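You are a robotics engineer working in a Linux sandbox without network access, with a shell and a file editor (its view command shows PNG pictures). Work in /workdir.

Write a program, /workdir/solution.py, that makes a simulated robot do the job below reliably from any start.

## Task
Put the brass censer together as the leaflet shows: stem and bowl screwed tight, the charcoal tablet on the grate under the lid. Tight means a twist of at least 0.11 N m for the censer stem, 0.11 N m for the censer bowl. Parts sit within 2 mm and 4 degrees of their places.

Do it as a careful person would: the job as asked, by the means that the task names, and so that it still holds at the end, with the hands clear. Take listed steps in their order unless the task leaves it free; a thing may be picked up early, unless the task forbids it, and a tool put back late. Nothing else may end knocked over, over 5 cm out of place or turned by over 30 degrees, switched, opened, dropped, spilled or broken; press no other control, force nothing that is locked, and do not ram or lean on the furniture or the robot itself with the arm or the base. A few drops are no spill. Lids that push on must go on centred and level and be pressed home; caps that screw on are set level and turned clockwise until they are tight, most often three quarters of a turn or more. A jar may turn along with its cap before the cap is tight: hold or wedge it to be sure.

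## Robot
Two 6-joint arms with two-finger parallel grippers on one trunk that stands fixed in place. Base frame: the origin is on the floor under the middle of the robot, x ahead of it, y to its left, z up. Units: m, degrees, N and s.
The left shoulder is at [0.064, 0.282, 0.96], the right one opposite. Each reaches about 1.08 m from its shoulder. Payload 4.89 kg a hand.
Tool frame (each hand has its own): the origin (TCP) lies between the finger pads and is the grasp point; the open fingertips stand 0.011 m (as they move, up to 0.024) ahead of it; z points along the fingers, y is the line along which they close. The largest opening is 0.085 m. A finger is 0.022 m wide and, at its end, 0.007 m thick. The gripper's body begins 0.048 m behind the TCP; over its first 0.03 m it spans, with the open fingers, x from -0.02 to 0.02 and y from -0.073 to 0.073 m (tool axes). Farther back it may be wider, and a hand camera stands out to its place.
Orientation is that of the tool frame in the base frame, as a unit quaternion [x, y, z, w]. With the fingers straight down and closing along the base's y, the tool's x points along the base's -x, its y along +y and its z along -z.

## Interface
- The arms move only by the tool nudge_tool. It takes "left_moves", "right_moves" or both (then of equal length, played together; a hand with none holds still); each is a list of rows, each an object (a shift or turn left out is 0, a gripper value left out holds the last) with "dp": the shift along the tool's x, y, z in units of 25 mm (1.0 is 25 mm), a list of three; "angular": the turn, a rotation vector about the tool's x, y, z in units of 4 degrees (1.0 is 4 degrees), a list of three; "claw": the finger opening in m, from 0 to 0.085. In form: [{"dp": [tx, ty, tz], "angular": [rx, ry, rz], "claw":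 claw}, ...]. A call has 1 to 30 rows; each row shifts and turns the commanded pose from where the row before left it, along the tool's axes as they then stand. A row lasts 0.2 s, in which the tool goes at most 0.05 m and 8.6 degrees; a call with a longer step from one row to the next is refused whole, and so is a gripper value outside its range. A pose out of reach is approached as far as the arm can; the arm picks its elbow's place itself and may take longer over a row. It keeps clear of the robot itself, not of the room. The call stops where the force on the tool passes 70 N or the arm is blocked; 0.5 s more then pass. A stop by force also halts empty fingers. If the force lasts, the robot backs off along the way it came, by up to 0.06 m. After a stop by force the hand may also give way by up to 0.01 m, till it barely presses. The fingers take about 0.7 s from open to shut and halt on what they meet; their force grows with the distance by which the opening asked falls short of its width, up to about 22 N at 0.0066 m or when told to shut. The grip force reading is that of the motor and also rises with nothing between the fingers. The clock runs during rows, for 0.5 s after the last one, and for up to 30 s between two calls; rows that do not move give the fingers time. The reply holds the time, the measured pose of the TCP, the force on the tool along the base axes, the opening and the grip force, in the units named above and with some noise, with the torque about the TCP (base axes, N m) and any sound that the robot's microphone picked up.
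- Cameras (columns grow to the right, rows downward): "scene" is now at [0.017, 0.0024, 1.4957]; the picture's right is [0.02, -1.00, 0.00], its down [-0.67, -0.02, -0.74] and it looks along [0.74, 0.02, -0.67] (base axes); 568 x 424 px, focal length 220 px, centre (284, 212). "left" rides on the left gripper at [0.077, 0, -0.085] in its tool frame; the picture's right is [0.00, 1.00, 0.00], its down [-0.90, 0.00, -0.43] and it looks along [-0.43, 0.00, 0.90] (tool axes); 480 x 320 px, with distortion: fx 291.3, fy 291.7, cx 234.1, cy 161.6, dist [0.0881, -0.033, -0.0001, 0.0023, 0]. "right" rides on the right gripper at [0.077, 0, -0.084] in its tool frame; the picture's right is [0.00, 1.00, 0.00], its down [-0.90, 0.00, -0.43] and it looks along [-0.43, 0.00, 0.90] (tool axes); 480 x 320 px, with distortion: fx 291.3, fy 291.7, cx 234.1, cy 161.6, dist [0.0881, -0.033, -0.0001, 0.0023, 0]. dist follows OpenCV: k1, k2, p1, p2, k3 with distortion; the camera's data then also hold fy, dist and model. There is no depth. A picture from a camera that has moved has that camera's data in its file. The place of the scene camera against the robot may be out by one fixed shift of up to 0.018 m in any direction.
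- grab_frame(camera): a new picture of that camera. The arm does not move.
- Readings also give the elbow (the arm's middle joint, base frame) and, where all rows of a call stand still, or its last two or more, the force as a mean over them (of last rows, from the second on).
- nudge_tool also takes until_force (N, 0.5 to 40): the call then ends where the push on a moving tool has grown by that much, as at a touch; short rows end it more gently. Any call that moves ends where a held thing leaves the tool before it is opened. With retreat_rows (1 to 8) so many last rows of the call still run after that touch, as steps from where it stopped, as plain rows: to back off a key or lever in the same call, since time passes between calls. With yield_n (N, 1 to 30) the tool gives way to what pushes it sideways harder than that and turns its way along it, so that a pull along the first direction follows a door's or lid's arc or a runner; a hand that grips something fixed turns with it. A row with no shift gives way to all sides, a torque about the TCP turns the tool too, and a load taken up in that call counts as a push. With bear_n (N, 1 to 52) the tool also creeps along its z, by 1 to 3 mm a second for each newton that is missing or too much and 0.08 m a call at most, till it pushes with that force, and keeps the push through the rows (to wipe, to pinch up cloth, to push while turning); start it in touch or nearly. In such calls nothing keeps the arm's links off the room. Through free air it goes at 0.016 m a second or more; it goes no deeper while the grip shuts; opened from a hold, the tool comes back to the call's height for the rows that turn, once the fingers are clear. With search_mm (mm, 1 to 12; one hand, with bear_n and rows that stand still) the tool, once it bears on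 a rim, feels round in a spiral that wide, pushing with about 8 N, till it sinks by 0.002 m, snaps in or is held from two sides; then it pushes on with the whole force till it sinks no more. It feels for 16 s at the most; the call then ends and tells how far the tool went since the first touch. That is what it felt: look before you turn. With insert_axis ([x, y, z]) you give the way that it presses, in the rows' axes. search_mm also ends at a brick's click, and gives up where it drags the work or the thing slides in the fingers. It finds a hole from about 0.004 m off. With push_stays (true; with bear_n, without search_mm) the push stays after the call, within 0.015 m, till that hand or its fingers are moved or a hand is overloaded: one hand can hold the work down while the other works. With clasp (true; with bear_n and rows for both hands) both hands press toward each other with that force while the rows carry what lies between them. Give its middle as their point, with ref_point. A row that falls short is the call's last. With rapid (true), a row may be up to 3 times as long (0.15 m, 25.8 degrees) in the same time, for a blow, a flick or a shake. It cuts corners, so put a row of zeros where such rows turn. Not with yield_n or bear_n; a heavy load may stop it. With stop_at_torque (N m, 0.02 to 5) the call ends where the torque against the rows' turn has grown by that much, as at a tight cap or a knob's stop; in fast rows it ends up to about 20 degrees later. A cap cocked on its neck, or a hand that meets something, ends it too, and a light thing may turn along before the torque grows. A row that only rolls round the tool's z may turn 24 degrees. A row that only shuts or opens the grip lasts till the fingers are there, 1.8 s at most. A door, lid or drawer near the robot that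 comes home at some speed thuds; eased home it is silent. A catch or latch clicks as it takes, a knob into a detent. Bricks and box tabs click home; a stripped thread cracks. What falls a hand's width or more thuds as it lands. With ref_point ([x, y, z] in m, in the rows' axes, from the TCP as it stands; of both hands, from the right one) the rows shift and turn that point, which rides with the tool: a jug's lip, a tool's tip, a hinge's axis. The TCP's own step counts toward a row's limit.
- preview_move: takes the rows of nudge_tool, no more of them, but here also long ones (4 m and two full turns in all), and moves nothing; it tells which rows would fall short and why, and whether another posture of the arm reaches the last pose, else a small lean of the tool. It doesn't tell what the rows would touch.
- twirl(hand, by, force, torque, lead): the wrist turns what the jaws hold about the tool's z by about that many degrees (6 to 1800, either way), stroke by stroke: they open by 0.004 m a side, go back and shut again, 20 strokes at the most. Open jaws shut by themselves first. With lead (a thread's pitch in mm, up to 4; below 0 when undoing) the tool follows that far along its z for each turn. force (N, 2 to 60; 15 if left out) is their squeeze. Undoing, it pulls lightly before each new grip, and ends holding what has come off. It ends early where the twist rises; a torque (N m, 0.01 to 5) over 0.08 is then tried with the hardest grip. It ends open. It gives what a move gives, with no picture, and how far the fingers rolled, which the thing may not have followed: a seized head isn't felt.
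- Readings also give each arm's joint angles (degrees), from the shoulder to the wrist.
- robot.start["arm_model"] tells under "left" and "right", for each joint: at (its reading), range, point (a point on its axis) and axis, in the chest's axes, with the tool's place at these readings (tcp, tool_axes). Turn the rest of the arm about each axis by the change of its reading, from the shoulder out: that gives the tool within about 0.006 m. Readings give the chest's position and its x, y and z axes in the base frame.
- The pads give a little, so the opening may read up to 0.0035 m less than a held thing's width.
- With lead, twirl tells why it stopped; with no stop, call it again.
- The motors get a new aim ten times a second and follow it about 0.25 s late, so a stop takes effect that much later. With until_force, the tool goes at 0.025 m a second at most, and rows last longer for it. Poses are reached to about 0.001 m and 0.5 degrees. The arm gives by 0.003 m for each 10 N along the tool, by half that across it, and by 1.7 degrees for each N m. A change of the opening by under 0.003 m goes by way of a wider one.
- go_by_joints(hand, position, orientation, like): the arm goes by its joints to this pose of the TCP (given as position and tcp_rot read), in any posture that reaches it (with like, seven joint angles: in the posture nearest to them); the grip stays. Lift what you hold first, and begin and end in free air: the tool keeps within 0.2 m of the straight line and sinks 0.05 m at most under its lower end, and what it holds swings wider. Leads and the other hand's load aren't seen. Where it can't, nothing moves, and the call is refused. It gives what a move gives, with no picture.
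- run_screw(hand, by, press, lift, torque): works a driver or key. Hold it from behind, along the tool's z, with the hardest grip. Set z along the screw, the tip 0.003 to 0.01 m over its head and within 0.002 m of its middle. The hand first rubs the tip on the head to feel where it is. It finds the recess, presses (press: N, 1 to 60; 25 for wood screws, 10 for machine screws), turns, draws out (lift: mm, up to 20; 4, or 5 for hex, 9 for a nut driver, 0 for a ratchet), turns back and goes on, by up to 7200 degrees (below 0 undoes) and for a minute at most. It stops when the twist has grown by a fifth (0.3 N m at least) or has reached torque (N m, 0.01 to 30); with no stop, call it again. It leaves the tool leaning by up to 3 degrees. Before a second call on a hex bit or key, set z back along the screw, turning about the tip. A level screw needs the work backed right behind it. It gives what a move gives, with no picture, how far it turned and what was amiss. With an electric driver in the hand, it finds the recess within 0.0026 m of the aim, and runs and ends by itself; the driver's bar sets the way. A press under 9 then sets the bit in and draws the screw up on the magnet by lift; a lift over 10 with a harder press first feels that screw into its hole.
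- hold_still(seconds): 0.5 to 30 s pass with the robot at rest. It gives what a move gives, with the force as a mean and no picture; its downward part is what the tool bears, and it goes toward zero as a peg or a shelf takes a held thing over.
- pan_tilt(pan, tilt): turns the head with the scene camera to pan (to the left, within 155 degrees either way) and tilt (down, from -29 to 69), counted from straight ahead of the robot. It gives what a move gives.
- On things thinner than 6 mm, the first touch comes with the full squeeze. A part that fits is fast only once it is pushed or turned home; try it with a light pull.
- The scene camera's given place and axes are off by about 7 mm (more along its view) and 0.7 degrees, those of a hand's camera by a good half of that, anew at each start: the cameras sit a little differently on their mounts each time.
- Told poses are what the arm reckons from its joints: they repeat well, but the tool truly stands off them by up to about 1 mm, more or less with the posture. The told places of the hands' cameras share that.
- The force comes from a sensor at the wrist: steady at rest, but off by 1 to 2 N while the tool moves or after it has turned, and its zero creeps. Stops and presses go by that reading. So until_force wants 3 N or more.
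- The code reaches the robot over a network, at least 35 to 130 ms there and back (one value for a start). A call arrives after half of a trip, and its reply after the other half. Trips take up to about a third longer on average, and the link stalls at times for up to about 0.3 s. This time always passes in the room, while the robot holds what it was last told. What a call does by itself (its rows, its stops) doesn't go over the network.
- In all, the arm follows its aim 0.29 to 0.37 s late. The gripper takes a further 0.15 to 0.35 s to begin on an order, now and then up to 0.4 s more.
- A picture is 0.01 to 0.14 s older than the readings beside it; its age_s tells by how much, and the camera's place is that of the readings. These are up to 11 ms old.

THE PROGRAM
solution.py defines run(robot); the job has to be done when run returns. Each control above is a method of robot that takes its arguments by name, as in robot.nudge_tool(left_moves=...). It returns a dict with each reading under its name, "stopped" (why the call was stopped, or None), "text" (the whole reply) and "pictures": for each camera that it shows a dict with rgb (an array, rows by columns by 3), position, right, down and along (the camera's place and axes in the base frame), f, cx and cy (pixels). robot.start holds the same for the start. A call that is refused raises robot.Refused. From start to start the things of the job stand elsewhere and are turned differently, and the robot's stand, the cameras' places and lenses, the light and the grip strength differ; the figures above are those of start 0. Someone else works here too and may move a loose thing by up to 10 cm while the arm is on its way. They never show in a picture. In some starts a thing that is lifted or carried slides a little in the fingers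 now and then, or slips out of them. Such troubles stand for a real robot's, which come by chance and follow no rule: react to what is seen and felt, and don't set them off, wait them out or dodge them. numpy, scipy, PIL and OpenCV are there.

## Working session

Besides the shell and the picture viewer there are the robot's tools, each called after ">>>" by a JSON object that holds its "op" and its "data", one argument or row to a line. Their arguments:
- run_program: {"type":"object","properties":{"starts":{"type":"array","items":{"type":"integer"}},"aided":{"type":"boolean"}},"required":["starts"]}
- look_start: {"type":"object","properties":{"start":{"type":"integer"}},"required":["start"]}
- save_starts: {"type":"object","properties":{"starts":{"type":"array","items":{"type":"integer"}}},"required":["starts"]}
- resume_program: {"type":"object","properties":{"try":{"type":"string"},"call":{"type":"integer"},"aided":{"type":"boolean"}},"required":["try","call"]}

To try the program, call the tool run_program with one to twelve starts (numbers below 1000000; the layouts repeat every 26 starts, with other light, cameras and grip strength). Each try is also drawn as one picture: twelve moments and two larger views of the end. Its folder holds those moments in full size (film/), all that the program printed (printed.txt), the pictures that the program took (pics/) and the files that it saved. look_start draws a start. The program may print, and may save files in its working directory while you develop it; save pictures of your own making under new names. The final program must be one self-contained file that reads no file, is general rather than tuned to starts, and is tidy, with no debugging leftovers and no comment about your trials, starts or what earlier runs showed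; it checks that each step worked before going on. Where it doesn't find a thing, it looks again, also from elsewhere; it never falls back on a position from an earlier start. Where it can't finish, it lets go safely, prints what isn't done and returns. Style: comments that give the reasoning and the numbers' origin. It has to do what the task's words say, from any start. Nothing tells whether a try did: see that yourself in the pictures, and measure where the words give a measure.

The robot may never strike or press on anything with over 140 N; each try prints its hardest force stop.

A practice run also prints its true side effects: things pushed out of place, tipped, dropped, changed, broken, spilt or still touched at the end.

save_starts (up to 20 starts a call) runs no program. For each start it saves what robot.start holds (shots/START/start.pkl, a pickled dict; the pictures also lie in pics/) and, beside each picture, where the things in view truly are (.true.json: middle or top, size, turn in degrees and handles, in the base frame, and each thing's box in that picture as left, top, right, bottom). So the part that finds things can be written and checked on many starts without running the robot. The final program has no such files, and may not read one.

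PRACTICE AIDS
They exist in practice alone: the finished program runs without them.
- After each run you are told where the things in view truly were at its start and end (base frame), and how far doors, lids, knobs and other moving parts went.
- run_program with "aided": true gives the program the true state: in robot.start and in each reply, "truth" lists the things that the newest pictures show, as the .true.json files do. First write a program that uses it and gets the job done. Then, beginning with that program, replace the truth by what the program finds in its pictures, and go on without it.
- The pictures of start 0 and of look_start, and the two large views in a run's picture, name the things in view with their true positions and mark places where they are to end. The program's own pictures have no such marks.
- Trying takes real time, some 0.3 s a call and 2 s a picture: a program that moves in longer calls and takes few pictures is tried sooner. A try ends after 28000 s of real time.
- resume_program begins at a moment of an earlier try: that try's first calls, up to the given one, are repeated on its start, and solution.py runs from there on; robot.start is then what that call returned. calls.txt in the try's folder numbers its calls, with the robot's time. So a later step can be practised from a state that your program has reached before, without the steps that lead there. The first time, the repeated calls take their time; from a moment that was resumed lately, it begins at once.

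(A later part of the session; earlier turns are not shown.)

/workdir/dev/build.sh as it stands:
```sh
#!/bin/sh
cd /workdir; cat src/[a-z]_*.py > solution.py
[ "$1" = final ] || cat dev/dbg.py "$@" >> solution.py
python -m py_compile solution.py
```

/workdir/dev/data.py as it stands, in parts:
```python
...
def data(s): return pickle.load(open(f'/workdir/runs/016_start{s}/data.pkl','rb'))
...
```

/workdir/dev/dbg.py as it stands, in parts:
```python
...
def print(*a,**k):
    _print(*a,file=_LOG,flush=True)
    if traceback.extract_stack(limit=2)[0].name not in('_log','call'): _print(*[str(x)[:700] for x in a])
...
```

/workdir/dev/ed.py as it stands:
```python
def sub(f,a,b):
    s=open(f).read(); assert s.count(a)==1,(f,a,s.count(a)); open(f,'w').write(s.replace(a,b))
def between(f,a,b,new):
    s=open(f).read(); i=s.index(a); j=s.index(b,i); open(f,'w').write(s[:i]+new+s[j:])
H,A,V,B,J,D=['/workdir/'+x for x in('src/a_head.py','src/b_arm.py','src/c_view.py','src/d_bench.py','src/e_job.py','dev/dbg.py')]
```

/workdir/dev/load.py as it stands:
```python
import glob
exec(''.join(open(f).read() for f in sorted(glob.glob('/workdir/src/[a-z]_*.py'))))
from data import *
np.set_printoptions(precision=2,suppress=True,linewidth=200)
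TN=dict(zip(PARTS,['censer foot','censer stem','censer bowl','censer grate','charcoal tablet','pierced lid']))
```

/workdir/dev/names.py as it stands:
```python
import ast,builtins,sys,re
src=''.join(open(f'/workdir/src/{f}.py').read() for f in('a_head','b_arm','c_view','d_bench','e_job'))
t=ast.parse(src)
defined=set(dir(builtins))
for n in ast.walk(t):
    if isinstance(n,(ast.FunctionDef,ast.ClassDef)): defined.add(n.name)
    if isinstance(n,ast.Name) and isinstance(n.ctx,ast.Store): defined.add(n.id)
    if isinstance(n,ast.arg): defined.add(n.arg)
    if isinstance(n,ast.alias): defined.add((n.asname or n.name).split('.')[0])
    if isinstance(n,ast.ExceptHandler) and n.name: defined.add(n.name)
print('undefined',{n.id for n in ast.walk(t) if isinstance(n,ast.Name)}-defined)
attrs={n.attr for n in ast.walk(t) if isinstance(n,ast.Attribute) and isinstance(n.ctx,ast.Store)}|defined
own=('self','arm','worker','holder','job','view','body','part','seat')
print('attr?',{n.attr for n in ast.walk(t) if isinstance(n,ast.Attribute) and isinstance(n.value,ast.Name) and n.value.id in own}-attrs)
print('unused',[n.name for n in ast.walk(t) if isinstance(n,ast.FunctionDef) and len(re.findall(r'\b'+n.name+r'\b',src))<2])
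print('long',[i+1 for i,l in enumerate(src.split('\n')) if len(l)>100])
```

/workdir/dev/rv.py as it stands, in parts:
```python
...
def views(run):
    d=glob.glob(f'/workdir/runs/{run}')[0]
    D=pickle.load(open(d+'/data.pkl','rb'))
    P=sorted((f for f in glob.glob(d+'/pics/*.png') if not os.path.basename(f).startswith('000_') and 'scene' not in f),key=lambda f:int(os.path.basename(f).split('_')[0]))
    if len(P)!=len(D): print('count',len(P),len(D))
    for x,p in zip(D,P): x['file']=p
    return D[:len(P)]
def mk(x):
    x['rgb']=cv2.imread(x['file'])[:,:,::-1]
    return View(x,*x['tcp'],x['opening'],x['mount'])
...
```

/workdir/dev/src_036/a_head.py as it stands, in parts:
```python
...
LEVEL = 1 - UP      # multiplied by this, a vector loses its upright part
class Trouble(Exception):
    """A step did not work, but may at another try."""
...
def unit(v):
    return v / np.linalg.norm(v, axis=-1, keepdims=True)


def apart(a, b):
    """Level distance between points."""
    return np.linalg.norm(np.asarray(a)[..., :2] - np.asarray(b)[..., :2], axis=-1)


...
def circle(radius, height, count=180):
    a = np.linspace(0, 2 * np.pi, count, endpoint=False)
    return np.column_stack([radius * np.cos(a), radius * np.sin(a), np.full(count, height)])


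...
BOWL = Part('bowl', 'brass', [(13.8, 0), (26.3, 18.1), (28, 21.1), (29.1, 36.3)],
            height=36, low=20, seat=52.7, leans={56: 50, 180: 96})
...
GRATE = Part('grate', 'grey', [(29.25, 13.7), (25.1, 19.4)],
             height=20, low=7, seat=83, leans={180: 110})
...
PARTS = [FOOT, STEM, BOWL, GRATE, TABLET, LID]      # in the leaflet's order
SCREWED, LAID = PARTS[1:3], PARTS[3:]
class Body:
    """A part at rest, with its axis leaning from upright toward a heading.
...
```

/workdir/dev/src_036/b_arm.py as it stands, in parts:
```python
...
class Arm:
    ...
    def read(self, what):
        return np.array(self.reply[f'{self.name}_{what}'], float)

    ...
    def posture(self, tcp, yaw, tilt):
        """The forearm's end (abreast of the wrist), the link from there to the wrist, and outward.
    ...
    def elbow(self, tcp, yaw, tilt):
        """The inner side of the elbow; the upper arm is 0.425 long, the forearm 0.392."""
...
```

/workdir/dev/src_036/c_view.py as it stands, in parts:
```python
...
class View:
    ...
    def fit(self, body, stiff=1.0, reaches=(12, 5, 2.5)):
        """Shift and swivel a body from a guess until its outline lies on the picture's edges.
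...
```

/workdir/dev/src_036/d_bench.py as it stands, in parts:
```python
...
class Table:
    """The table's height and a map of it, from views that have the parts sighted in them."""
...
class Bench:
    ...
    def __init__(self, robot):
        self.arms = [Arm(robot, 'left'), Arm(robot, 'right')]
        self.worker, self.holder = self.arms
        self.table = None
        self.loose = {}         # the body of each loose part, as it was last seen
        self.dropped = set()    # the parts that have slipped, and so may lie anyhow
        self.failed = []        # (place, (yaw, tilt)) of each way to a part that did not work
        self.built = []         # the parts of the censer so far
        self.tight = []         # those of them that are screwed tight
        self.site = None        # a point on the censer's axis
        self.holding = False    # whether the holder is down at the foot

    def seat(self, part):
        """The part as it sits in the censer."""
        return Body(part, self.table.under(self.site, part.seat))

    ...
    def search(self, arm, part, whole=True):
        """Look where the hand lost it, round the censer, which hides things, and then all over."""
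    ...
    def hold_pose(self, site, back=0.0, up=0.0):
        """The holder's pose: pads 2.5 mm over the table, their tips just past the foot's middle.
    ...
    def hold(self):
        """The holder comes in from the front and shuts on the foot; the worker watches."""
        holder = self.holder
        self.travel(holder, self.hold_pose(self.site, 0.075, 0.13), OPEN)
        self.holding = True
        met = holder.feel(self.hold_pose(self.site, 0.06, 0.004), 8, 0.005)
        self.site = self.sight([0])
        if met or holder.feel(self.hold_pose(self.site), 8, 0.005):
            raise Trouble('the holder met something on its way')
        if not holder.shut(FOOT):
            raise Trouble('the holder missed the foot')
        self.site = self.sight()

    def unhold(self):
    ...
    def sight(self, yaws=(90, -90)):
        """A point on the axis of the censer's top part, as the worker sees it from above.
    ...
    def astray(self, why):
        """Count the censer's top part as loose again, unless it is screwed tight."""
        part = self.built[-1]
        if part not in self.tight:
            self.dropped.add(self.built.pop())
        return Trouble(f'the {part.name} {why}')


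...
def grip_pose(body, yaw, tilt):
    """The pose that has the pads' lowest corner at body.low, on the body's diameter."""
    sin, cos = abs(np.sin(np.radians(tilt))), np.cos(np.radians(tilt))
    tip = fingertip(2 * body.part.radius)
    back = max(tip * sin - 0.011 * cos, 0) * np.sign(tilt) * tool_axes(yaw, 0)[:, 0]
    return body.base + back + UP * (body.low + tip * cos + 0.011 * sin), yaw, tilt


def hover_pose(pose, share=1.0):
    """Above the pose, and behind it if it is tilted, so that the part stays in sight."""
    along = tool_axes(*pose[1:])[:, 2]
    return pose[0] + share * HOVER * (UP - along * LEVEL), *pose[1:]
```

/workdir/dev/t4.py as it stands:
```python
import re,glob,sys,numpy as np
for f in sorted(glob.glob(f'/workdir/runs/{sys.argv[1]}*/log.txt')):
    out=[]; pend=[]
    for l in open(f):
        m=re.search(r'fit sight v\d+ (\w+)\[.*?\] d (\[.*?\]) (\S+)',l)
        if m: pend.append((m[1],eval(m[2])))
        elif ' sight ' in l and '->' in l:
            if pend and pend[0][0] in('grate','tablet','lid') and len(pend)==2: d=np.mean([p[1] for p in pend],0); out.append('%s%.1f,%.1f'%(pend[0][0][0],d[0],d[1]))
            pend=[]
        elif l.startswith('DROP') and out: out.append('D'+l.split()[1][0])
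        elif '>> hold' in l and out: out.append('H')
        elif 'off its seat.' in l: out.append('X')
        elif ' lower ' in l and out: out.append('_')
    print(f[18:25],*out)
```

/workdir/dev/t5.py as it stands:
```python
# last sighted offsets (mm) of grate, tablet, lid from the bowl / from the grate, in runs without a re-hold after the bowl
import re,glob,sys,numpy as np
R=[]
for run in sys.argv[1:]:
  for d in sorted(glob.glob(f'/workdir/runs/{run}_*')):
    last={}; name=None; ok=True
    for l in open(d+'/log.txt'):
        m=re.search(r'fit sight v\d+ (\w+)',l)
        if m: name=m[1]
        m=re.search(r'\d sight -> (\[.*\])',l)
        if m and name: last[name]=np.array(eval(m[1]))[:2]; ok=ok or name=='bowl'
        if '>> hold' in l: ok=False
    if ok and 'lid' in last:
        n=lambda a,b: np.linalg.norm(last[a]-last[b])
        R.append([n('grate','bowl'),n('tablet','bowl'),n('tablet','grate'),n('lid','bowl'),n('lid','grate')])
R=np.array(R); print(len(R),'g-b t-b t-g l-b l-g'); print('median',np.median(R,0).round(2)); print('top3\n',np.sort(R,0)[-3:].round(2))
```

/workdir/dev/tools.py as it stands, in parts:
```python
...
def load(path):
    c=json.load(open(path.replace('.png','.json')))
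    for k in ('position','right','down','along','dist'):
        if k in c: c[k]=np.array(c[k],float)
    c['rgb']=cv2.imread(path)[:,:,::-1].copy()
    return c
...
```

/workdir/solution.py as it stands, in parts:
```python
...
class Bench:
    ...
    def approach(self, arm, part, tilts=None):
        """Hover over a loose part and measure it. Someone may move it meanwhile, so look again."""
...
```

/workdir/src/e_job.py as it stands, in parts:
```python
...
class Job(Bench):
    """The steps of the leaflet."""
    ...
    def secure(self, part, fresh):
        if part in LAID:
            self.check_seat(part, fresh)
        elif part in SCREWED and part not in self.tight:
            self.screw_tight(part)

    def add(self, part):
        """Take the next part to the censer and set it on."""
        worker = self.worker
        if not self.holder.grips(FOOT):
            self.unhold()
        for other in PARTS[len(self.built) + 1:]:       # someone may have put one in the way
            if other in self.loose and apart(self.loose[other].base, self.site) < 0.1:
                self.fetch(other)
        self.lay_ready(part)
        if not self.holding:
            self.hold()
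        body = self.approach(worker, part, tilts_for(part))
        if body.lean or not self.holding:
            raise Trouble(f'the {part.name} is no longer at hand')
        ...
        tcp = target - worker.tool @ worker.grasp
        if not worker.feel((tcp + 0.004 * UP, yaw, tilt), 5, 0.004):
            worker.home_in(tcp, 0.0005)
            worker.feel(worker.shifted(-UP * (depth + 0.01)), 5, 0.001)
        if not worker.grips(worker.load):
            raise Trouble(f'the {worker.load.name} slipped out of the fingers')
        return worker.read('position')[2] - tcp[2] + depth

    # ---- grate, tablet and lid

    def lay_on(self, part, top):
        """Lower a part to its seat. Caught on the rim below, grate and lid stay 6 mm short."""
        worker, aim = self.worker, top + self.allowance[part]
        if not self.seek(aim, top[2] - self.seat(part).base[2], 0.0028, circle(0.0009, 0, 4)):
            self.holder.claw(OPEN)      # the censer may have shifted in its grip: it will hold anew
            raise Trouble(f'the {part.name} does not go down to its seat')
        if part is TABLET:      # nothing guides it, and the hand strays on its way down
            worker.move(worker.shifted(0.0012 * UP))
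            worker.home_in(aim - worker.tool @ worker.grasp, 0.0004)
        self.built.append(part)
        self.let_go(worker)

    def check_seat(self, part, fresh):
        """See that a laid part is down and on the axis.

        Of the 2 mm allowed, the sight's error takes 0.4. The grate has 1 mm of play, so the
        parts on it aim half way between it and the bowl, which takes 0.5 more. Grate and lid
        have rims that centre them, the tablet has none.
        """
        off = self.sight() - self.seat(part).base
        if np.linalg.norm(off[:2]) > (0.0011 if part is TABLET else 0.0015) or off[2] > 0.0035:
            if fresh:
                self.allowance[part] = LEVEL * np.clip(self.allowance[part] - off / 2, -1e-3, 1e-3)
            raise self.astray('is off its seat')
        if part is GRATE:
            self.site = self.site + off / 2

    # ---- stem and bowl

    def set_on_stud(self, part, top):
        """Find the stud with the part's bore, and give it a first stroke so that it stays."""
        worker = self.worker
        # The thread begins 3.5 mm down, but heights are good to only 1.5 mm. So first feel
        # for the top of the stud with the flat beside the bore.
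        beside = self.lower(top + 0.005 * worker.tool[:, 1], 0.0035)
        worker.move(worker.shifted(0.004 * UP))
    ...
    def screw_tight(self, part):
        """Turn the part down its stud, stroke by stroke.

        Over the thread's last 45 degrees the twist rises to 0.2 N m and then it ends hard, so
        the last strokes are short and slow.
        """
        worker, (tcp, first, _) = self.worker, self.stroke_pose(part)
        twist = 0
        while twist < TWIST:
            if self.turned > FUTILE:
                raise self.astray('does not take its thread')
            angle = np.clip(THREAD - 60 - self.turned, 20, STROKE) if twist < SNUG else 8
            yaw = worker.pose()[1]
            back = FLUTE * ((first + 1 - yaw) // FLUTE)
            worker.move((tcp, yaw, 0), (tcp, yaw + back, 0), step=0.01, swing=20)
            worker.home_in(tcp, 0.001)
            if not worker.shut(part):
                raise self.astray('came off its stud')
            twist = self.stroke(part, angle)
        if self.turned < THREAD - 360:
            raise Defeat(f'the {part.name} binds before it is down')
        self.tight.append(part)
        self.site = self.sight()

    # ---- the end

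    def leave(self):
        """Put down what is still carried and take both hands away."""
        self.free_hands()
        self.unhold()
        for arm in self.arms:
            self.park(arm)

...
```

```bash
cd /workdir/dev && cat > t6.py <<'EOF'
# hand's stray from the aim at release, and the part's sighted place against the hand's, in tool axes (level)
import re,glob,sys,pickle,numpy as np
np.set_printoptions(precision=2,suppress=True)
R={}
for run in sys.argv[1:]:
  for d in sorted(glob.glob(f'/workdir/runs/{run}_*')):
    D=pickle.load(open(d+'/data.pkl','rb')); st=None; pos={}
    for l in open(d+'/log.txt'):
        m=re.match(r' +\. \d+ (\w) \d+ (\[.*?\]).* ([\d.]+) [-\d.]+$',l)
        if m:
            pos[m[1]]=np.array(eval(m[2]))*1e3
            if st and 'aim' in st and 'rel' not in st and m[1]==st['h'] and float(m[3])>st['op']+.008: st['rel']=pos[m[1]]
        m=re.search(r'check_load v(\d+) (\w+)(\[.*?\])',l)
        if m: x=D[int(m[1])]; st=dict(n=m[2],h=x['hand'][0],op=x['opening'],o=np.array(eval(m[3]))-x['tcp'][0]*1e3,T=x['tcp'][1])
        m=re.search(r'lower (\[.*?\])',l)
        if m and st: st.setdefault('aim',np.array(eval(m[1])))
        if 'Trying' in l: st=None
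        m=re.search(r'\d sight -> (\[.*\])',l)
        if m and st and 'rel' in st:
            b=st['rel']+st['o']; y=st['T'][:2,1]; x=np.array([-y[1],y[0]]); e=(np.array(eval(m[1]))-b)[:2]
            R.setdefault((st['n'],st['T'][2,2]>-.99),[]).append([*(b-st['aim'])[:2],e@x,e@y]); st=None
for k,a in sorted(R.items()):
    if k[0] in('grate','tablet','lid'): print(k[0],'tilted' if k[1] else 'upright',len(a),'stray xy, part-hand tool xy: mean',np.mean(a,0),'sd',np.std(a,0))
EOF
python t6.py 030 031 032 033 035 036 037 038
```

```text
grate upright 73 stray xy, part-hand tool xy: mean [ 0.07 -0.03  0.63 -0.  ] sd [0.27 0.32 0.23 0.19]
grate tilted 9 stray xy, part-hand tool xy: mean [ 0.07 -0.03  0.55 -0.05] sd [0.38 0.33 0.29 0.17]
lid upright 56 stray xy, part-hand tool xy: mean [ 0.05  0.01 -0.15 -0.05] sd [0.42 0.35 0.35 0.22]
lid tilted 11 stray xy, part-hand tool xy: mean [0.17 0.11 0.41 0.01] sd [0.52 0.34 0.24 0.18]
tablet upright 103 stray xy, part-hand tool xy: mean [-0.03  0.    0.25  0.  ] sd [0.34 0.31 0.55 0.26]
tablet tilted 5 stray xy, part-hand tool xy: mean [ 0.16  0.1   0.27 -0.07] sd [0.31 0.21 0.3  0.18]
```

```bash
cd /workdir/dev && cat > v22.py <<'EOF'
from rv import *
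import re
from multiprocessing import Pool
G=[];S=[];C=[]
for d in sorted(glob.glob('/workdir/runs/03[18]_*')):
    D=views(d.split('/')[-1]); t=open(d+'/log.txt').read()
    m=re.search(r'fit grip v(\d+) grate(\[.*?\]) d',t); i=int(m[1])
    G.append((mk(D[i-1]),mk(D[i]),np.array(eval(m[2]))/1e3))
    m=re.findall(r'fit sight v(\d+) grate(\[.*?\]) d',t)[:2]
    S.append([mk(D[int(i)]) for i,_ in m]+[np.array(eval(m[0][1]))/1e3])
def one(prof):
    GRATE.points=np.concatenate([circle(r/1e3,z/1e3) for r,z in prof]); a=[];b=[]
    for h,v,p in G:
        x,s0=h.fit(Body(GRATE,np.append(p[:2],.7402))); x,s1=h.fit(x,stiff=.3); y,s2=v.fit(x,stiff=3)
        if s2>.45: a.append([(y.base-p)@unit(v.tool[:,0]*LEVEL)*1e3,x.base[2]*1e3-740,(y.base-x.base)[2]*1e3,s1,s2])
    for v,w,p in S:
        (x,s),(y,t)=v.fit(Body(GRATE,p)),w.fit(Body(GRATE,p)); b.append([(x.base-y.base)@v.tool[:,0]*500,(x.base+y.base-2*p)[2]*500,(s+t)/2])
    return prof,np.mean(a,0),np.mean(b,0)
P=[[(29.25,13.7),(25.1,19.4)],[(29.25,13.7),(25.5,20)],[(29.25,13.7),(26,20)],[(29.25,14.4),(25.1,20.1)],[(29.25,14.4),(26,20)],[(29.25,14.4),(26.5,20.3)],[(29.1,14),(26,20)],[(29.25,15),(27,20)]]
with Pool(4) as p:
    for r in p.map(one,P): print(*r)
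EOF
python v22.py
```

```text
[(29.25, 13.7), (25.1, 19.4)] [-0.29  0.35 -0.19  1.    0.98] [-0.1   0.49  0.89]
[(29.25, 13.7), (25.5, 20)] [-0.33  0.26 -0.24  1.    0.8 ] [-0.12  0.33  0.89]
[(29.25, 13.7), (26, 20)] [-0.39  0.07 -0.17  0.99  0.71] [-0.16  0.03  0.88]
[(29.25, 14.4), (25.1, 20.1)] [-0.3  -0.36 -0.19  1.    0.98] [-0.02  0.01  0.89]
[(29.25, 14.4), (26, 20)] [-0.34 -0.46 -0.28  1.    0.86] [-0.04 -0.14  0.89]
[(29.25, 14.4), (26.5, 20.3)] [-0.45 -0.81 -0.16  0.96  0.71] [-0.09 -0.47  0.84]
[(29.1, 14), (26, 20)] [ 0.03  0.63 -0.26  0.99  0.71] [0.16 0.32 0.89]
[(29.25, 15), (27, 20)] [-0.45 -1.43 -0.23  0.98  0.79] [-0.   -0.81  0.84]
```

```bash
cd /workdir/dev && sed -i 's/^P=.*/P=[[(29.1,14.4),(25,20)],[(29.1,14.5),(24.9,20)],[(29.05,14.6),(24.9,20)],[(29.0,15),(25,20)],[(29.1,14.5),(24.7,20)],[(29.1,14.7),(25.1,20)]]/' v22.py && python v22.py
```

```text
[(29.1, 14.4), (25, 20)] [ 0.12  0.51 -0.36  1.    0.98] [0.28 0.59 0.89]
[(29.1, 14.5), (24.9, 20)] [ 0.13  0.42 -0.29  1.    0.98] [0.29 0.52 0.89]
[(29.05, 14.6), (24.9, 20)] [ 0.27  0.61 -0.34  1.    0.98] [0.4  0.65 0.89]
[(29.0, 15), (25, 20)] [ 0.42  0.49 -0.29  1.    0.97] [0.55 0.57 0.89]
[(29.1, 14.5), (24.7, 20)] [ 0.14  0.42 -0.2   1.    0.98] [0.29 0.52 0.89]
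[(29.1, 14.7), (25.1, 20)] [ 0.13  0.21 -0.29  1.    0.98] [0.32 0.39 0.89]
```

```bash
cd /workdir && cat > /tmp/e4.py <<'EOF'
import sys; sys.path.insert(0,'/workdir/dev')
from ed import *
sub(H,"[(29.25, 13.7), (25.1, 19.4)]","[(29, 15), (25, 20)]")
sub(B,"""        self.holding = False    # whether""","""        self.offsets = {part: np.zeros(3) for part in PARTS}    # how far each sits off that axis
        self.holding = False    # whether""")
sub(B,"""            raise Trouble('the holder missed the foot')
        self.site = self.sight()
""","""            raise Trouble('the holder missed the foot')
        self.site = self.sight() - self.offsets[self.built[-1]]     # the grip shifts it a little
""")
between(J,"    def check_seat(self","    # ---- stem and bowl","""    def check_seat(self, part, fresh):
        \"\"\"See that a laid part is down and centred on bowl and grate, and has not moved since.

        Of the 2 mm allowed, the sight's error takes 0.5.
        \"\"\"
        off = self.sight() - self.seat(part).base
        if fresh:
            self.offsets[part] = off
        if (max(apart(off, self.offsets[below]) for below in (BOWL, GRATE)) > 0.0015
                or apart(off, self.offsets[part]) > 0.0008 or off[2] > 0.0035):
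            if fresh:
                self.allowance[part] = np.clip(self.allowance[part] - off / 2, -0.001, 0.001)
            raise self.astray('is off its seat')

""")
sub(J,"""        worker, aim = self.worker, top + self.allowance[part]
""","""        worker = self.worker
        # The grate has 1 mm of play, so the parts on it aim half way between it and the bowl.
        aim = top + LEVEL * (self.allowance[part] + self.offsets[GRATE] / 2 * (part is not GRATE))
""")
sub(J,"""        elif part in SCREWED and part not in self.tight:
            self.screw_tight(part)
""","""        elif part in SCREWED:
            if part not in self.tight:
                self.screw_tight(part)
            self.site = self.sight()
""")
sub(J,"""        self.tight.append(part)
        self.site = self.sight()
""","""        self.tight.append(part)
""")
# stem and bowl come before the laid parts, as in the leaflet
s=open(J).read(); a=s.index("    # ---- grate, tablet and lid"); b=s.index("    # ---- stem and bowl"); c=s.index("    # ---- the end")
open(J,'w').write(s[:a]+s[b:c]+s[a:b]+s[c:])
EOF
python /tmp/e4.py && sh dev/build.sh final && python dev/names.py; sh dev/build.sh
```

```text
undefined set()
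attr? set()
unused ['run']
long []
```

>>> {"op": "run_program", "data": {
  "starts": [86,87,89,90,91,92,93,96,97,98,99,77],
  "aided": true
}}

```text
start 86: the program ran to its end; ended at 1109 s after 513 calls; force stops 0; side effects: none; picture: runs/039_start86/film.png
truly, at the start (base frame, m): censer foot middle [0.818, 0.081, 0.752], turned 65.0 degrees; censer grate middle [0.703, 0.041, 0.75], turned -137.0 degrees; charcoal tablet middle [0.851, -0.205, 0.747], turned -146.0 degrees; pierced lid middle [0.893, -0.124, 0.767], turned -135.0 degrees; censer stem middle [0.704, -0.221, 0.761], turned 73.0 degrees; censer bowl middle [0.91, 0.203, 0.758], turned 176.0 degrees; long tape strip middle [0.755, 0.455, 0.827], its own corners [[0.756, 0.471, 0.845], [0.74, 0.462, 0.845], [0.753, 0.44, 0.809], [0.769, 0.449, 0.809]], 69% lying open; tape holder middle [0.786, 0.401, 0.791], turned -150.0 degrees
truly, at the end (base frame, m): censer foot middle [0.686, -0.09, 0.752], turned 113.0 degrees; censer grate middle [0.686, -0.09, 0.833], turned -146.0 degrees; pierced lid middle [0.687, -0.091, 0.865], turned 132.0 degrees; censer stem middle [0.686, -0.09, 0.779], turned 132.0 degrees; censer bowl middle [0.686, -0.09, 0.811], turned -114.0 degrees; tape holder middle [0.786, 0.401, 0.791], turned -150.0 degrees
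Trying again: the foot slipped in the fingers.
Trying again: the right arm did not arrive: out of reach.
Trying again: the tablet slipped from the grip.
Trying again: the lid slipped from the grip.
Trying again: the lid slipped from the grip.
Trying again: the lid slipped from the grip.
The censer is together.

start 87: the program ran to its end; ended at 625 s after 306 calls; force stops 0; side effects: none; picture: runs/039_start87/film.png
truly, at the start (base frame, m): censer foot middle [0.745, -0.016, 0.752], turned -97.0 degrees; censer grate middle [0.748, -0.106, 0.75], turned -124.0 degrees; charcoal tablet middle [0.956, -0.146, 0.747], turned 156.0 degrees; pierced lid middle [0.889, 0.072, 0.767], turned -70.0 degrees; censer stem middle [0.726, 0.089, 0.761], turned -131.0 degrees; censer bowl middle [0.798, 0.198, 0.758], turned 179.0 degrees
truly, at the end (base frame, m): censer foot middle [0.681, 0.249, 0.752], turned -79.0 degrees; censer grate middle [0.682, 0.249, 0.833], turned -99.0 degrees; charcoal tablet middle [0.682, 0.248, 0.848], turned 122.0 degrees; pierced lid middle [0.681, 0.249, 0.865], turned -59.0 degrees; censer stem middle [0.681, 0.249, 0.779], turned -29.0 degrees; censer bowl middle [0.681, 0.249, 0.811], turned -89.0 degrees; long tape strip middle [0.755, 0.555, 0.827], its own corners [[0.756, 0.571, 0.845], [0.74, 0.562, 0.845], [0.753, 0.54, 0.809], [0.769, 0.549, 0.809]], 69% lying open; tape holder middle [0.786, 0.501, 0.791], turned -150.0 degrees
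The censer is together.

start 89: the program ran to its end; ended at 702 s after 352 calls; force stops 0; side effects: none; picture: runs/039_start89/film.png
truly, at the start (base frame, m): censer foot middle [0.703, -0.005, 0.752], turned -84.0 degrees; censer grate middle [0.744, -0.131, 0.75], turned -96.0 degrees; charcoal tablet middle [0.692, -0.214, 0.747], turned 98.0 degrees; pierced lid middle [0.901, -0.026, 0.767], turned 98.0 degrees; censer stem middle [0.821, -0.053, 0.761], turned 151.0 degrees; censer bowl middle [0.776, 0.096, 0.758], turned -157.0 degrees
truly, at the end (base frame, m): censer foot middle [0.687, -0.01, 0.752], turned -85.0 degrees; pierced lid middle [0.688, -0.01, 0.865], turned -146.0 degrees; censer stem middle [0.687, -0.01, 0.779], turned -129.0 degrees; censer bowl middle [0.687, -0.01, 0.811], turned -120.0 degrees; tape holder middle [0.786, 0.401, 0.791], turned -150.0 degrees
Trying again: the stem slipped from the grip.
The censer is together.

start 90: the program ran to its end; ended at 615 s after 292 calls; force stops 0; side effects: none; picture: runs/039_start90/film.png
truly, at the start (base frame, m): censer foot middle [0.702, 0.266, 0.752], turned 142.0 degrees; censer grate middle [0.782, 0.049, 0.75], turned -1.0 degrees; charcoal tablet middle [0.9, 0.155, 0.747], turned -89.0 degrees; pierced lid middle [0.695, -0.028, 0.767], turned 41.0 degrees; censer stem middle [0.806, 0.145, 0.761], turned 50.0 degrees; censer bowl middle [0.89, 0.055, 0.758], turned 161.0 degrees; tape holder middle [0.786, 0.551, 0.791], turned -150.0 degrees
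truly, at the end (base frame, m): censer foot middle [0.69, 0.25, 0.752], turned 141.0 degrees; censer grate middle [0.691, 0.25, 0.833], turned 13.0 degrees; charcoal tablet middle [0.691, 0.25, 0.848], turned -82.0 degrees; pierced lid middle [0.691, 0.25, 0.865], turned 63.0 degrees; censer stem middle [0.69, 0.25, 0.779], turned 152.0 degrees; censer bowl middle [0.69, 0.25, 0.811], turned -100.0 degrees; tape holder middle [0.786, 0.551, 0.791], turned -150.0 degrees
The censer is together.

start 91: the program ran to its end; ended at 870 s after 426 calls; force stops 0; side effects: none; picture: runs/039_start91/film.png
truly, at the start (base frame, m): censer foot middle [0.885, -0.183, 0.752], turned -2.0 degrees; censer grate middle [0.827, -0.068, 0.75], turned -62.0 degrees; charcoal tablet middle [0.806, -0.248, 0.747], turned 13.0 degrees; pierced lid middle [0.931, -0.042, 0.767], turned 76.0 degrees; censer stem middle [0.709, -0.202, 0.761], turned -158.0 degrees; censer bowl middle [0.701, -0.067, 0.758], turned -162.0 degrees; tape holder middle [0.786, 0.401, 0.791], turned -150.0 degrees; long tape strip middle [0.754, 0.456, 0.827], its own corners [[0.756, 0.471, 0.845], [0.74, 0.462, 0.845], [0.753, 0.44, 0.809], [0.769, 0.449, 0.809]], 69% lying open
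truly, at the end (base frame, m): censer foot middle [0.684, 0.108, 0.752], turned 20.0 degrees; censer grate middle [0.684, 0.108, 0.833], turned -48.0 degrees; pierced lid middle [0.684, 0.108, 0.865], turned -166.0 degrees; censer stem middle [0.684, 0.108, 0.779], turned -51.0 degrees; censer bowl middle [0.684, 0.108, 0.811], turned 90.0 degrees; long tape strip middle [0.754, 0.456, 0.827], its own corners [[0.756, 0.471, 0.845], [0.74, 0.462, 0.845], [0.753, 0.44, 0.809], [0.769, 0.449, 0.809]], 69% lying open; tape holder middle [0.786, 0.401, 0.791], turned -150.0 degrees
Trying again: the stem slipped in the fingers.
Trying again: the stem slipped from the grip.
Trying again: the stem slipped in the fingers.
Trying again: the bowl slipped from the grip.
Trying again: the tablet slipped from the grip.
Trying again: the lid slipped from the grip.
Trying again: the lid slipped in the fingers.
The censer is together.

start 92: the program ran to its end; ended at 952 s after 455 calls; force stops 0; side effects: none; picture: runs/039_start92/film.png
truly, at the start (base frame, m): censer foot middle [0.766, -0.037, 0.752], turned 35.0 degrees; censer grate middle [0.805, 0.168, 0.75], turned -168.0 degrees; charcoal tablet middle [0.623, -0.129, 0.747], turned 7.0 degrees; pierced lid middle [0.778, -0.192, 0.767], turned -97.0 degrees; censer stem middle [0.895, -0.102, 0.761], turned -37.0 degrees; censer bowl middle [0.643, -0.027, 0.758], turned 51.0 degrees; long tape strip middle [0.705, 0.505, 0.827], its own corners [[0.706, 0.521, 0.845], [0.69, 0.512, 0.845], [0.703, 0.49, 0.809], [0.719, 0.499, 0.809]], 69% lying open; tape holder middle [0.736, 0.451, 0.791], turned -150.0 degrees
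truly, at the end (base frame, m): censer foot middle [0.636, 0.152, 0.752], turned 52.0 degrees; censer grate middle [0.637, 0.153, 0.833], turned -4.0 degrees; pierced lid middle [0.637, 0.153, 0.865], turned -69.0 degrees; censer stem middle [0.636, 0.152, 0.779], turned -23.0 degrees; censer bowl middle [0.636, 0.152, 0.811], turned 91.0 degrees; tape holder middle [0.736, 0.451, 0.791], turned -150.0 degrees
Trying again: the foot slipped from the grip.
Trying again: the foot slipped from the grip.
Trying again: the stem slipped from the grip.
Trying again: the grate slipped from the grip.
Trying again: the grate slipped in the fingers.
Trying again: the grate slipped in the fingers.
Trying again: the tablet slipped in the fingers.
The censer is together.

start 93: the program ran to its end; ended at 753 s after 370 calls; force stops 0; side effects: none; picture: runs/039_start93/film.png
truly, at the start (base frame, m): censer foot middle [0.942, 0.323, 0.752], turned 161.0 degrees; censer grate middle [0.767, -0.131, 0.75], turned 48.0 degrees; charcoal tablet middle [0.895, 0.075, 0.747], turned -81.0 degrees; pierced lid middle [0.887, 0.175, 0.767], turned -156.0 degrees; censer stem middle [0.772, 0.072, 0.761], turned 174.0 degrees; censer bowl middle [0.77, 0.194, 0.758], turned 77.0 degrees; tape holder middle [0.836, 0.501, 0.791], turned -150.0 degrees
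truly, at the end (base frame, m): censer foot middle [0.737, 0.04, 0.752], turned 140.0 degrees; censer grate middle [0.737, 0.04, 0.833], turned 84.0 degrees; charcoal tablet middle [0.736, 0.04, 0.848], turned -73.0 degrees; pierced lid middle [0.738, 0.04, 0.865], turned -120.0 degrees; censer stem middle [0.737, 0.04, 0.779], turned -90.0 degrees; censer bowl middle [0.737, 0.04, 0.811], turned 169.0 degrees
Trying again: the grate is not between the fingers.
Trying again: the grate slipped from the grip.
Trying again: the lid slipped from the grip.
Trying again: the lid slipped from the grip.
The censer is together.

start 96: the program ran to its end; ended at 678 s after 342 calls; force stops 0; side effects: none; picture: runs/039_start96/film.png
truly, at the start (base frame, m): censer foot middle [0.885, 0.246, 0.752], turned -40.0 degrees; censer grate middle [0.732, -0.005, 0.75], turned 78.0 degrees; charcoal tablet middle [0.798, 0.206, 0.747], turned 37.0 degrees; pierced lid middle [0.968, 0.024, 0.767], turned 178.0 degrees; censer stem middle [0.712, 0.225, 0.761], turned 0.0 degrees; censer bowl middle [0.823, 0.048, 0.758], turned -151.0 degrees; tape holder middle [0.836, 0.551, 0.791], turned -150.0 degrees
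truly, at the end (base frame, m): censer foot middle [0.726, 0.139, 0.752], turned -52.0 degrees; censer grate middle [0.727, 0.139, 0.833], turned 89.0 degrees; charcoal tablet middle [0.726, 0.139, 0.848], turned 31.0 degrees; pierced lid middle [0.726, 0.139, 0.865], turned 28.0 degrees; censer stem middle [0.726, 0.139, 0.779], turned 114.0 degrees; censer bowl middle [0.726, 0.139, 0.811], turned -21.0 degrees
Trying again: the stem slipped from the grip.
Trying again: the bowl slipped from the grip.
The censer is together.

start 97: the program ran to its end; ended at 549 s after 273 calls; force stops 0; side effects: none; picture: runs/039_start97/film.png
truly, at the start (base frame, m): censer foot middle [0.85, 0.037, 0.752], turned -175.0 degrees; censer grate middle [0.886, 0.179, 0.75], turned 8.0 degrees; charcoal tablet middle [0.695, 0.032, 0.747], turned 11.0 degrees; pierced lid middle [0.913, -0.076, 0.767], turned -120.0 degrees; censer stem middle [0.686, -0.029, 0.761], turned -78.0 degrees; censer bowl middle [0.862, 0.311, 0.758], turned 151.0 degrees; tape holder middle [0.736, 0.551, 0.791], turned -150.0 degrees
truly, at the end (base frame, m): censer foot middle [0.637, 0.201, 0.752], turned -165.0 degrees; censer grate middle [0.637, 0.201, 0.833], turned 6.0 degrees; charcoal tablet middle [0.636, 0.201, 0.848], turned 24.0 degrees; pierced lid middle [0.636, 0.201, 0.865], turned 104.0 degrees; censer stem middle [0.637, 0.201, 0.779], turned 61.0 degrees; censer bowl middle [0.637, 0.201, 0.811], turned -128.0 degrees; tape holder middle [0.736, 0.551, 0.791], turned -150.0 degrees
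The censer is together.

start 98: the program ran to its end; ended at 595 s after 296 calls; force stops 0; side effects: none; picture: runs/039_start98/film.png
truly, at the start (base frame, m): censer foot middle [0.738, -0.065, 0.752], turned 100.0 degrees; censer grate middle [0.847, 0.123, 0.75], turned 96.0 degrees; charcoal tablet middle [0.924, 0.133, 0.747], turned 172.0 degrees; pierced lid middle [0.633, -0.02, 0.767], turned -3.0 degrees; censer stem middle [0.781, 0.123, 0.761], turned -63.0 degrees; censer bowl middle [0.829, -0.057, 0.758], turned 156.0 degrees; long tape strip middle [0.705, 0.555, 0.827], its own corners [[0.706, 0.571, 0.845], [0.69, 0.562, 0.845], [0.703, 0.54, 0.809], [0.719, 0.549, 0.809]], 69% lying open; tape holder middle [0.736, 0.501, 0.791], turned -150.0 degrees
truly, at the end (base frame, m): censer foot middle [0.636, 0.209, 0.752], turned 118.0 degrees; censer grate middle [0.637, 0.208, 0.833], turned 100.0 degrees; charcoal tablet middle [0.636, 0.208, 0.848], turned 159.0 degrees; pierced lid middle [0.636, 0.208, 0.865], turned 17.0 degrees; censer stem middle [0.636, 0.209, 0.779], turned 34.0 degrees; censer bowl middle [0.636, 0.209, 0.811], turned -95.0 degrees; long tape strip middle [0.705, 0.555, 0.827], its own corners [[0.706, 0.571, 0.845], [0.69, 0.562, 0.845], [0.703, 0.54, 0.809], [0.719, 0.549, 0.809]], 69% lying open; tape holder middle [0.736, 0.501, 0.791], turned -150.0 degrees
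The censer is together.

start 99: the program ran to its end; ended at 708 s after 357 calls; force stops 0; side effects: none; picture: runs/039_start99/film.png
truly, at the start (base frame, m): censer foot middle [0.817, 0.133, 0.752], turned -105.0 degrees; censer grate middle [0.751, -0.041, 0.75], turned 161.0 degrees; charcoal tablet middle [0.857, 0.229, 0.747], turned -146.0 degrees; pierced lid middle [0.88, -0.028, 0.767], turned -167.0 degrees; censer stem middle [0.955, 0.059, 0.761], turned 14.0 degrees; censer bowl middle [0.926, 0.15, 0.758], turned 68.0 degrees; long tape strip middle [0.805, 0.605, 0.827], its own corners [[0.806, 0.621, 0.845], [0.79, 0.612, 0.845], [0.803, 0.59, 0.809], [0.819, 0.599, 0.809]], 69% lying open
truly, at the end (base frame, m): censer foot middle [0.725, 0.129, 0.752], turned -108.0 degrees; censer grate middle [0.726, 0.128, 0.833], turned 173.0 degrees; charcoal tablet middle [0.726, 0.129, 0.848], turned -156.0 degrees; pierced lid middle [0.726, 0.128, 0.865], turned 79.0 degrees; censer stem middle [0.725, 0.129, 0.779], turned -108.0 degrees; censer bowl middle [0.725, 0.129, 0.811], turned 158.0 degrees
Trying again: the lid slipped from the grip.
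Trying again: the lid slipped from the grip.
Trying again: the lid slipped from the grip.
The censer is together.

start 77: the program ran to its end; ended at 621 s after 308 calls; force stops 0; side effects: none; picture: runs/039_start77/film.png
truly, at the start (base frame, m): censer foot middle [0.685, -0.022, 0.752], turned 58.0 degrees; censer grate middle [0.705, -0.126, 0.75], turned 4.0 degrees; charcoal tablet middle [0.831, -0.159, 0.747], turned 0.0 degrees; pierced lid middle [0.951, -0.174, 0.767], turned -135.0 degrees; censer stem middle [0.808, -0.031, 0.761], turned 3.0 degrees; censer bowl middle [0.925, -0.051, 0.758], turned 13.0 degrees; tape holder middle [0.786, 0.401, 0.791], turned -150.0 degrees
truly, at the end (base frame, m): censer foot middle [0.688, 0.09, 0.752], turned 66.0 degrees; pierced lid middle [0.688, 0.09, 0.865], turned -7.0 degrees; censer stem middle [0.688, 0.09, 0.779], turned 59.0 degrees; censer bowl middle [0.688, 0.09, 0.811], turned 151.0 degrees; tape holder middle [0.786, 0.401, 0.791], turned -150.0 degrees
Trying again: the bowl is not between the fingers.
The censer is together.
```

```bash
cd /workdir; cp -r src dev/src_039; python dev/t5.py 039; (cd dev; python t6.py 039); python dev/t4.py 039 | cut -c1-110; grep -B9 -A6 'out of reach' runs/039_start86/log.txt | grep -v 'inhand' | cut -c1-140; grep -B2 'fit sight v[0-9]* \(stem\|bowl\)' <(cat runs/03[89]_*/log.txt | grep -v '^      \.') | grep stroke | awk '{print $5":"$7}' | sort | uniq -c | tr '\n' ' '
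```

```text
11 g-b t-b t-g l-b l-g
median [0.58 0.42 0.76 0.72 0.54]
top3
 [[0.61 0.82 0.92 1.   0.73]
 [0.71 0.94 0.99 1.04 0.78]
 [0.82 1.17 1.02 1.33 1.06]]
grate upright 11 stray xy, part-hand tool xy: mean [ 0.15 -0.01 -0.14 -0.05] sd [0.23 0.33 0.23 0.1 ]
grate tilted 1 stray xy, part-hand tool xy: mean [ 0.7  -0.2  -0.43  0.43] sd [0. 0. 0. 0.]
lid upright 7 stray xy, part-hand tool xy: mean [ 0.17 -0.11 -0.21  0.08] sd [0.31 0.34 0.26 0.11]
lid tilted 5 stray xy, part-hand tool xy: mean [ 0.12  0.1   0.14 -0.17] sd [0.38 0.36 0.27 0.13]
tablet upright 12 stray xy, part-hand tool xy: mean [ 0.05 -0.09  0.09 -0.06] sd [0.32 0.3  0.44 0.28]
start77 g0.6,0.1 _ t0.8,0.1 _ l0.9,0.1
start86 g-0.2,-0.4 g0.0,-0.2 _ t0.5,0.3 t0.4,0.4 t0.3,0.4 H t0.7,0.0 t0.5,0.1 H t0.8,0.1 _ l0.5,-0.6
start87 g0.6,-0.1 _ t0.8,-0.5 _ l0.3,0.4
start89 g0.5,-0.3 _ t1.0,-0.6 _ l1.0,0.2
start90 g0.2,0.5 _ t0.2,-0.1 _ l0.6,0.6
start91 g-0.1,-0.1 g0.0,-0.1 _ t-0.3,-0.1 t-0.3,0.0 t-0.5,0.1 _ l-0.1,-0.1
start92 g0.8,0.4 g0.9,0.2 _ t0.0,0.4 _ l0.8,0.6
start93 g0.7,-0.1 _ t-0.3,-0.4 t-0.1,-0.4 t-0.2,-0.2 _ l1.4,-0.3
start96 g-0.1,0.4 _ t-0.8,0.1 _ l-0.5,0.1
start97 g0.3,0.1 _ t-0.3,-0.2 _ l-0.5,-0.6
start98 g0.5,-0.1 _ t-0.2,-0.8 _ l0.2,-0.7
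start99 g0.1,-0.8 _ t0.2,0.5 t0.2,0.5 t0.1,0.5 t-0.1,0.3 _ l0.1,-0.4
 330.0 #159 sight -> [685.9, -89.9, 760.0]
 330.0 #159 >> add bowl 
      . 160 r 21 [0.7198, 0.1418, 0.8448] -0.2 [0.4, -0.3, -0.1] 0.0 0.0744 0.0
 335.6 #161   look v29 (bowl[719.3, 139.9, 741.4]) ()
 335.6 #161   fit approach v29 bowl[719.3, 139.9, 741.4] d [-0.0, -0.0, 0.1] 0.9333
 335.6 #161 >> grip right bowl[719.3, 139.9, 741.4] 
      . 162 r 14 [0.7191, 0.1416, 0.7921] -0.1 [0.1, 0.1, 0.4] 0.02 0.0744 0.0
 339.0 #163   fit grip v30 bowl[719.3, 139.9, 741.4] d [0.5, 0.1, -0.5] 1
      . 164 r 2 [0.7191, 0.1406, 0.7922] -0.2 [0.0, 0.0, 0.3] -0.01 0.0744 0.0
Trying again: the right arm did not arrive: out of reach.
 340.4 #164 >> free_hands 
      . 165 r 7 [0.7197, 0.1402, 0.8576] -0.4 [0.2, -0.1, 0.0] -0.02 0.0744 0.0
      . 166 r 15 [0.6862, -0.0903, 0.8539] -73.3 [3.3, -1.6, -0.1] -0.02 0.0604 0.0
 346.8 #167   fit sight v31 stem[685.9, -89.9, 759.1] d [0.3, 0.1, 1.6] 0.8833
      . 168 r 28 [0.6861, -0.0903, 0.8541] 106.8 [-6.7, 3.3, -0.2] 0.01 0.0604 0.3
 353.4 #169   fit sight v32 stem[685.9, -89.9, 759.1] d [-0.2, 0.4, 0.7] 0.9833
      1 20:0.03       1 20:0.04       1 20:0.05       1 20:0.12       1 20:0.15       1 20:0.19       1 20:0.2       1 20:0.21       1 8:0.09       1 8:0.1       7 8:0.11       8 8:0.12      11 8:0.13       9 8:0.14       5 8:0.15       1 8:0.16       5 8:0.17      11 8:0.18      16 8:0.19       9 8:0.2       3 8:0.21       1 8:0.22 
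```

```bash
cd /workdir && grep -A26 'out of reach' runs/039_start86/log.txt | grep -v 'inhand' | tail -20 | cut -c1-120; grep 'choose_site\|>> hold' runs/039_start86/log.txt | head -4; cd dev; cat > v23.py <<'EOF'
from rv import *
import re
class R: start=pickle.load(open(sorted(glob.glob('/workdir/shots/*/start.pkl'))[0],'rb'))
j=Job(R); T=Table.__new__(Table); T.height=.74; j.table=T; out=[]
for d in sorted(glob.glob('/workdir/runs/03[0-35-9]_*')):
    holding=False
    for l in open(d+'/log.txt'):
        if '>> hold' in l: holding=True
        if '>> unhold' in l: holding=False
        m=re.search(r'sight -> (\[.*\])',l)
        if m: site=np.array(eval(m[1]))/1e3
        m=re.search(r'>> grip (\w+) (\w+)(\[.*?\])',l)
        if m and holding:
            j.worker,j.holder=j.arms if m[1]=='left' else j.arms[::-1]
            b=Body([p for p in PARTS if p.name==m[2]][0],np.array(eval(m[3]))/1e3); g=grip_pose(b,0,0); h=j.hold_pose(site)
            e=[np.linalg.norm(j.worker.elbow(*q)-j.holder.elbow(*h)) for q in(hover_pose(g),g)]
            fw=np.linspace(j.worker.elbow(*g),j.worker.posture(*g)[0],30); fh=np.linspace(j.holder.elbow(*h),j.holder.posture(*h)[0],30)
            out.append((round(e[1],3),round(e[0],3),round(np.linalg.norm(fw[:,None]-fh,axis=2).min(),3),d[-11:],m[1],m[2]))
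for o in sorted(out)[:7]: print(*o)
print()
for o in sorted(out,key=lambda o:o[2])[:5]: print(*o)
EOF
python v23.py
```

```text
      . 166 r 15 [0.6862, -0.0903, 0.8539] -73.3 [3.3, -1.6, -0.1] -0.02 0.0604 0.0
 346.8 #167   fit sight v31 stem[685.9, -89.9, 759.1] d [0.3, 0.1, 1.6] 0.8833
      . 168 r 28 [0.6861, -0.0903, 0.8541] 106.8 [-6.7, 3.3, -0.2] 0.01 0.0604 0.3
 353.4 #169   fit sight v32 stem[685.9, -89.9, 759.1] d [-0.2, 0.4, 0.7] 0.9833
 353.4 #169 sight -> [685.9, -89.7, 760.3]
 353.4 #169 >> add bowl 
      . 170 r 15 [0.72, 0.1391, 0.8468] 45.1 [-2.6, 0.9, 0.4] 0.01 0.0744 0.0
 357.8 #171   look v33 (bowl[719.6, 140.6, 741.3]) ()
 357.8 #171   fit approach v33 bowl[719.6, 140.6, 741.3] d [0.0, -0.0, -0.0] 1
 357.8 #171 >> grip right bowl[719.6, 140.6, 741.2] 
      . 172 r 15 [0.7199, 0.1403, 0.7867] 45.2 [-0.3, -0.1, -0.4] 0.0 0.0744 0.1
 361.6 #173   fit grip v34 bowl[719.6, 140.6, 741.2] d [0.2, -0.2, -0.3] 1
      . 174 r 1 [0.7199, 0.1404, 0.7867] 45.2 [-0.1, -0.2, 0.2] -0.01 0.0583 24.8
      . 175 r 2 [0.72, 0.1405, 0.7883] 45.2 [0.0, 0.0, -1.6] 0.0 0.0583 24.8
      . 176 r 4 [0.72, 0.1404, 0.8098] 45.3 [-0.2, 0.3, -1.8] 0.01 0.0583 24.8
 366.0 #177   fit check_load v35 bowl[719.9, 140.3, 764.1] d [-0.1, -0.0, -0.0] 1
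      . 178 r 18 [0.761, -0.0894, 0.8612] -42.2 [3.8, -2.0, -1.4] -0.04 0.058 25.1
 370.6 #179   fit check_load v36 bowl[761.0, -89.7, 815.5] d [-0.1, -0.2, -0.0] 0.9762
      . 180 r 5 [0.6866, -0.0897, 0.8594] -40.6 [4.1, -1.9, -1.3] -0.01 0.058 25.0
 372.6 #181   fit check_load v37 bowl[686.6, -90.0, 813.7] d [-0.0, -0.0, -0.0] 0.6905
  23.5 #15 choose_site -> [685.0, -90.0, 741.4]
  58.1 #31 choose_site -> [685.0, -90.0, 740.1]
  86.6 #46 choose_site -> [685.0, -90.0, 740.9]
 107.8 #58 >> hold 
0.183 0.193 0.152 039_start86 right bowl
0.183 0.194 0.153 039_start86 right bowl
0.184 0.198 0.158 030_start16 right lid
0.184 0.198 0.159 036_start68 right lid
0.185 0.199 0.158 031_start42 right lid
0.185 0.2 0.158 032_start42 right lid
0.186 0.2 0.159 038_start94 right lid

0.195 0.186 0.11 033_start53 left lid
0.202 0.192 0.115 030_start27 left lid
0.204 0.193 0.116 038_start79 left lid
0.227 0.215 0.135 031_start26 left tablet
0.231 0.218 0.139 032_start52 left tablet
```

```bash
cd /workdir && cat > /tmp/e5.py <<'EOF'
import sys; sys.path.insert(0,'/workdir/dev')
from ed import *
between(B,"        elbows = (self.worker.elbow(","    def approach(self","""        pose, other = grip_pose(body, yaw, tilt), self.holder.elbow(*self.hold_pose(self.site))
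        elbows = min(np.linalg.norm(self.worker.elbow(*at) - other)
                     for at in (pose, hover_pose(pose)))
        # The robot keeps its elbows 0.18 apart. Within 0.065 of the site a part may lean on the
        # foot, and the holder needs 0.12 to come in.
        return (cost < abs(tilt) + 50 and elbows > 0.19
                and apart(body.base, self.site) > (0.065 if self.holding else 0.12))

""")
EOF
python /tmp/e5.py && sh dev/build.sh final && python dev/names.py; sed -n 80,150p src/e_job.py; grep -n -i 'start\b\|trial\|truth\|debug\|print(' solution.py | grep -v 'start, \|(start' 
```

```text
undefined set()
attr? set()
unused ['run']
long []
        """Make sure of what stands so far, then add the other parts."""
        if not self.built:
            self.found_censer()
        if self.tight and not self.holder.grips(FOOT):
            self.bring_back()
        for part in self.dropped.intersection(PARTS[len(self.built):][:1]):
            self.recover(part)      # first, as it may hide the top part or have hit it
        self.secure(self.built[-1], fresh=False)
        for part in PARTS[len(self.built):]:
            self.add(part)
            self.secure(part, fresh=True)

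    def recover(self, part):
        """Lay a slipped part ready, unless it stands on its stud: the thread may have caught."""
        body = self.find(part)
        if part in LAID or body.lean or apart(body.base, self.site) > 0.004 or self.turned > FUTILE:
            self.lay_ready(part)
        else:
            self.travel(self.worker, hover_pose(self.stroke_pose(part)), part.gape())
            self.built.append(self.loose.pop(part).part)
            self.dropped.remove(part)

    def secure(self, part, fresh):
        if part in LAID:
            self.check_seat(part, fresh)
        elif part in SCREWED:
            if part not in self.tight:
                self.screw_tight(part)
            self.site = self.sight()

    def add(self, part):
        """Take the next part to the censer and set it on."""
        worker = self.worker
        if not self.holder.grips(FOOT):
            self.unhold()
        for other in PARTS[len(self.built) + 1:]:       # someone may have put one in the way
            if other in self.loose and apart(self.loose[other].base, self.site) < 0.1:
                self.fetch(other)
        self.lay_ready(part)
        if not self.holding:
            self.hold()
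        body = self.approach(worker, part, tilts_for(part))
        if body.lean or not self.holding:
            raise Trouble(f'the {part.name} is no longer at hand')
        self.grip(worker, body)
        self.turned = 0
        seat, tilt = self.seat(part), worker.pose()[2]
        _, yaw, _ = (self.stroke_pose(part) if part in SCREWED
                     else self.choose_grip(worker, seat, [tilt]))
        top = self.seat(self.built[-1]).base + self.built[-1].height * UP
        above = top + 0.012 * UP - tool_axes(yaw, tilt) @ worker.grasp
        # It comes in from behind: should it slip, it falls away from the holder and the edge.
        self.travel(worker, worker.pulled_in(above + [part.radius + 0.045, 0, 0], yaw, tilt))
        self.check_load(worker)
        worker.move((above, yaw, tilt), step=0.02)
        self.check_load(worker)
        if part in SCREWED:
            self.set_on_stud(part, top)
        else:
            self.lay_on(part, top)

    def seek(self, target, depth, within, asides):
        """Lower the load at the target, or else beside it; whether it got that near the depth."""
        for aside in [0, *asides]:
            if self.lower(target + aside, depth) < within:
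                return True
            self.worker.move(self.worker.shifted(0.004 * UP))
        return False

    def lower(self, target, depth):
        """Lead the load's base through the target and on by that depth, until it bears.
166:        self.robot, self.name, self.reply = robot, name, robot.start
197:        The lengths are those of robot.start['arm_model'].
300:            self.tcp = start + way * ((self.tcp - start) @ way) / max(way @ way, 1e-9)
1258:                print(f'Trying again: {trouble}.')
1500:            print(f'Stopped: {trouble}.')
1503:    print(f'Not done: {", ".join(undone)}.' if undone else 'The censer is together.')
```

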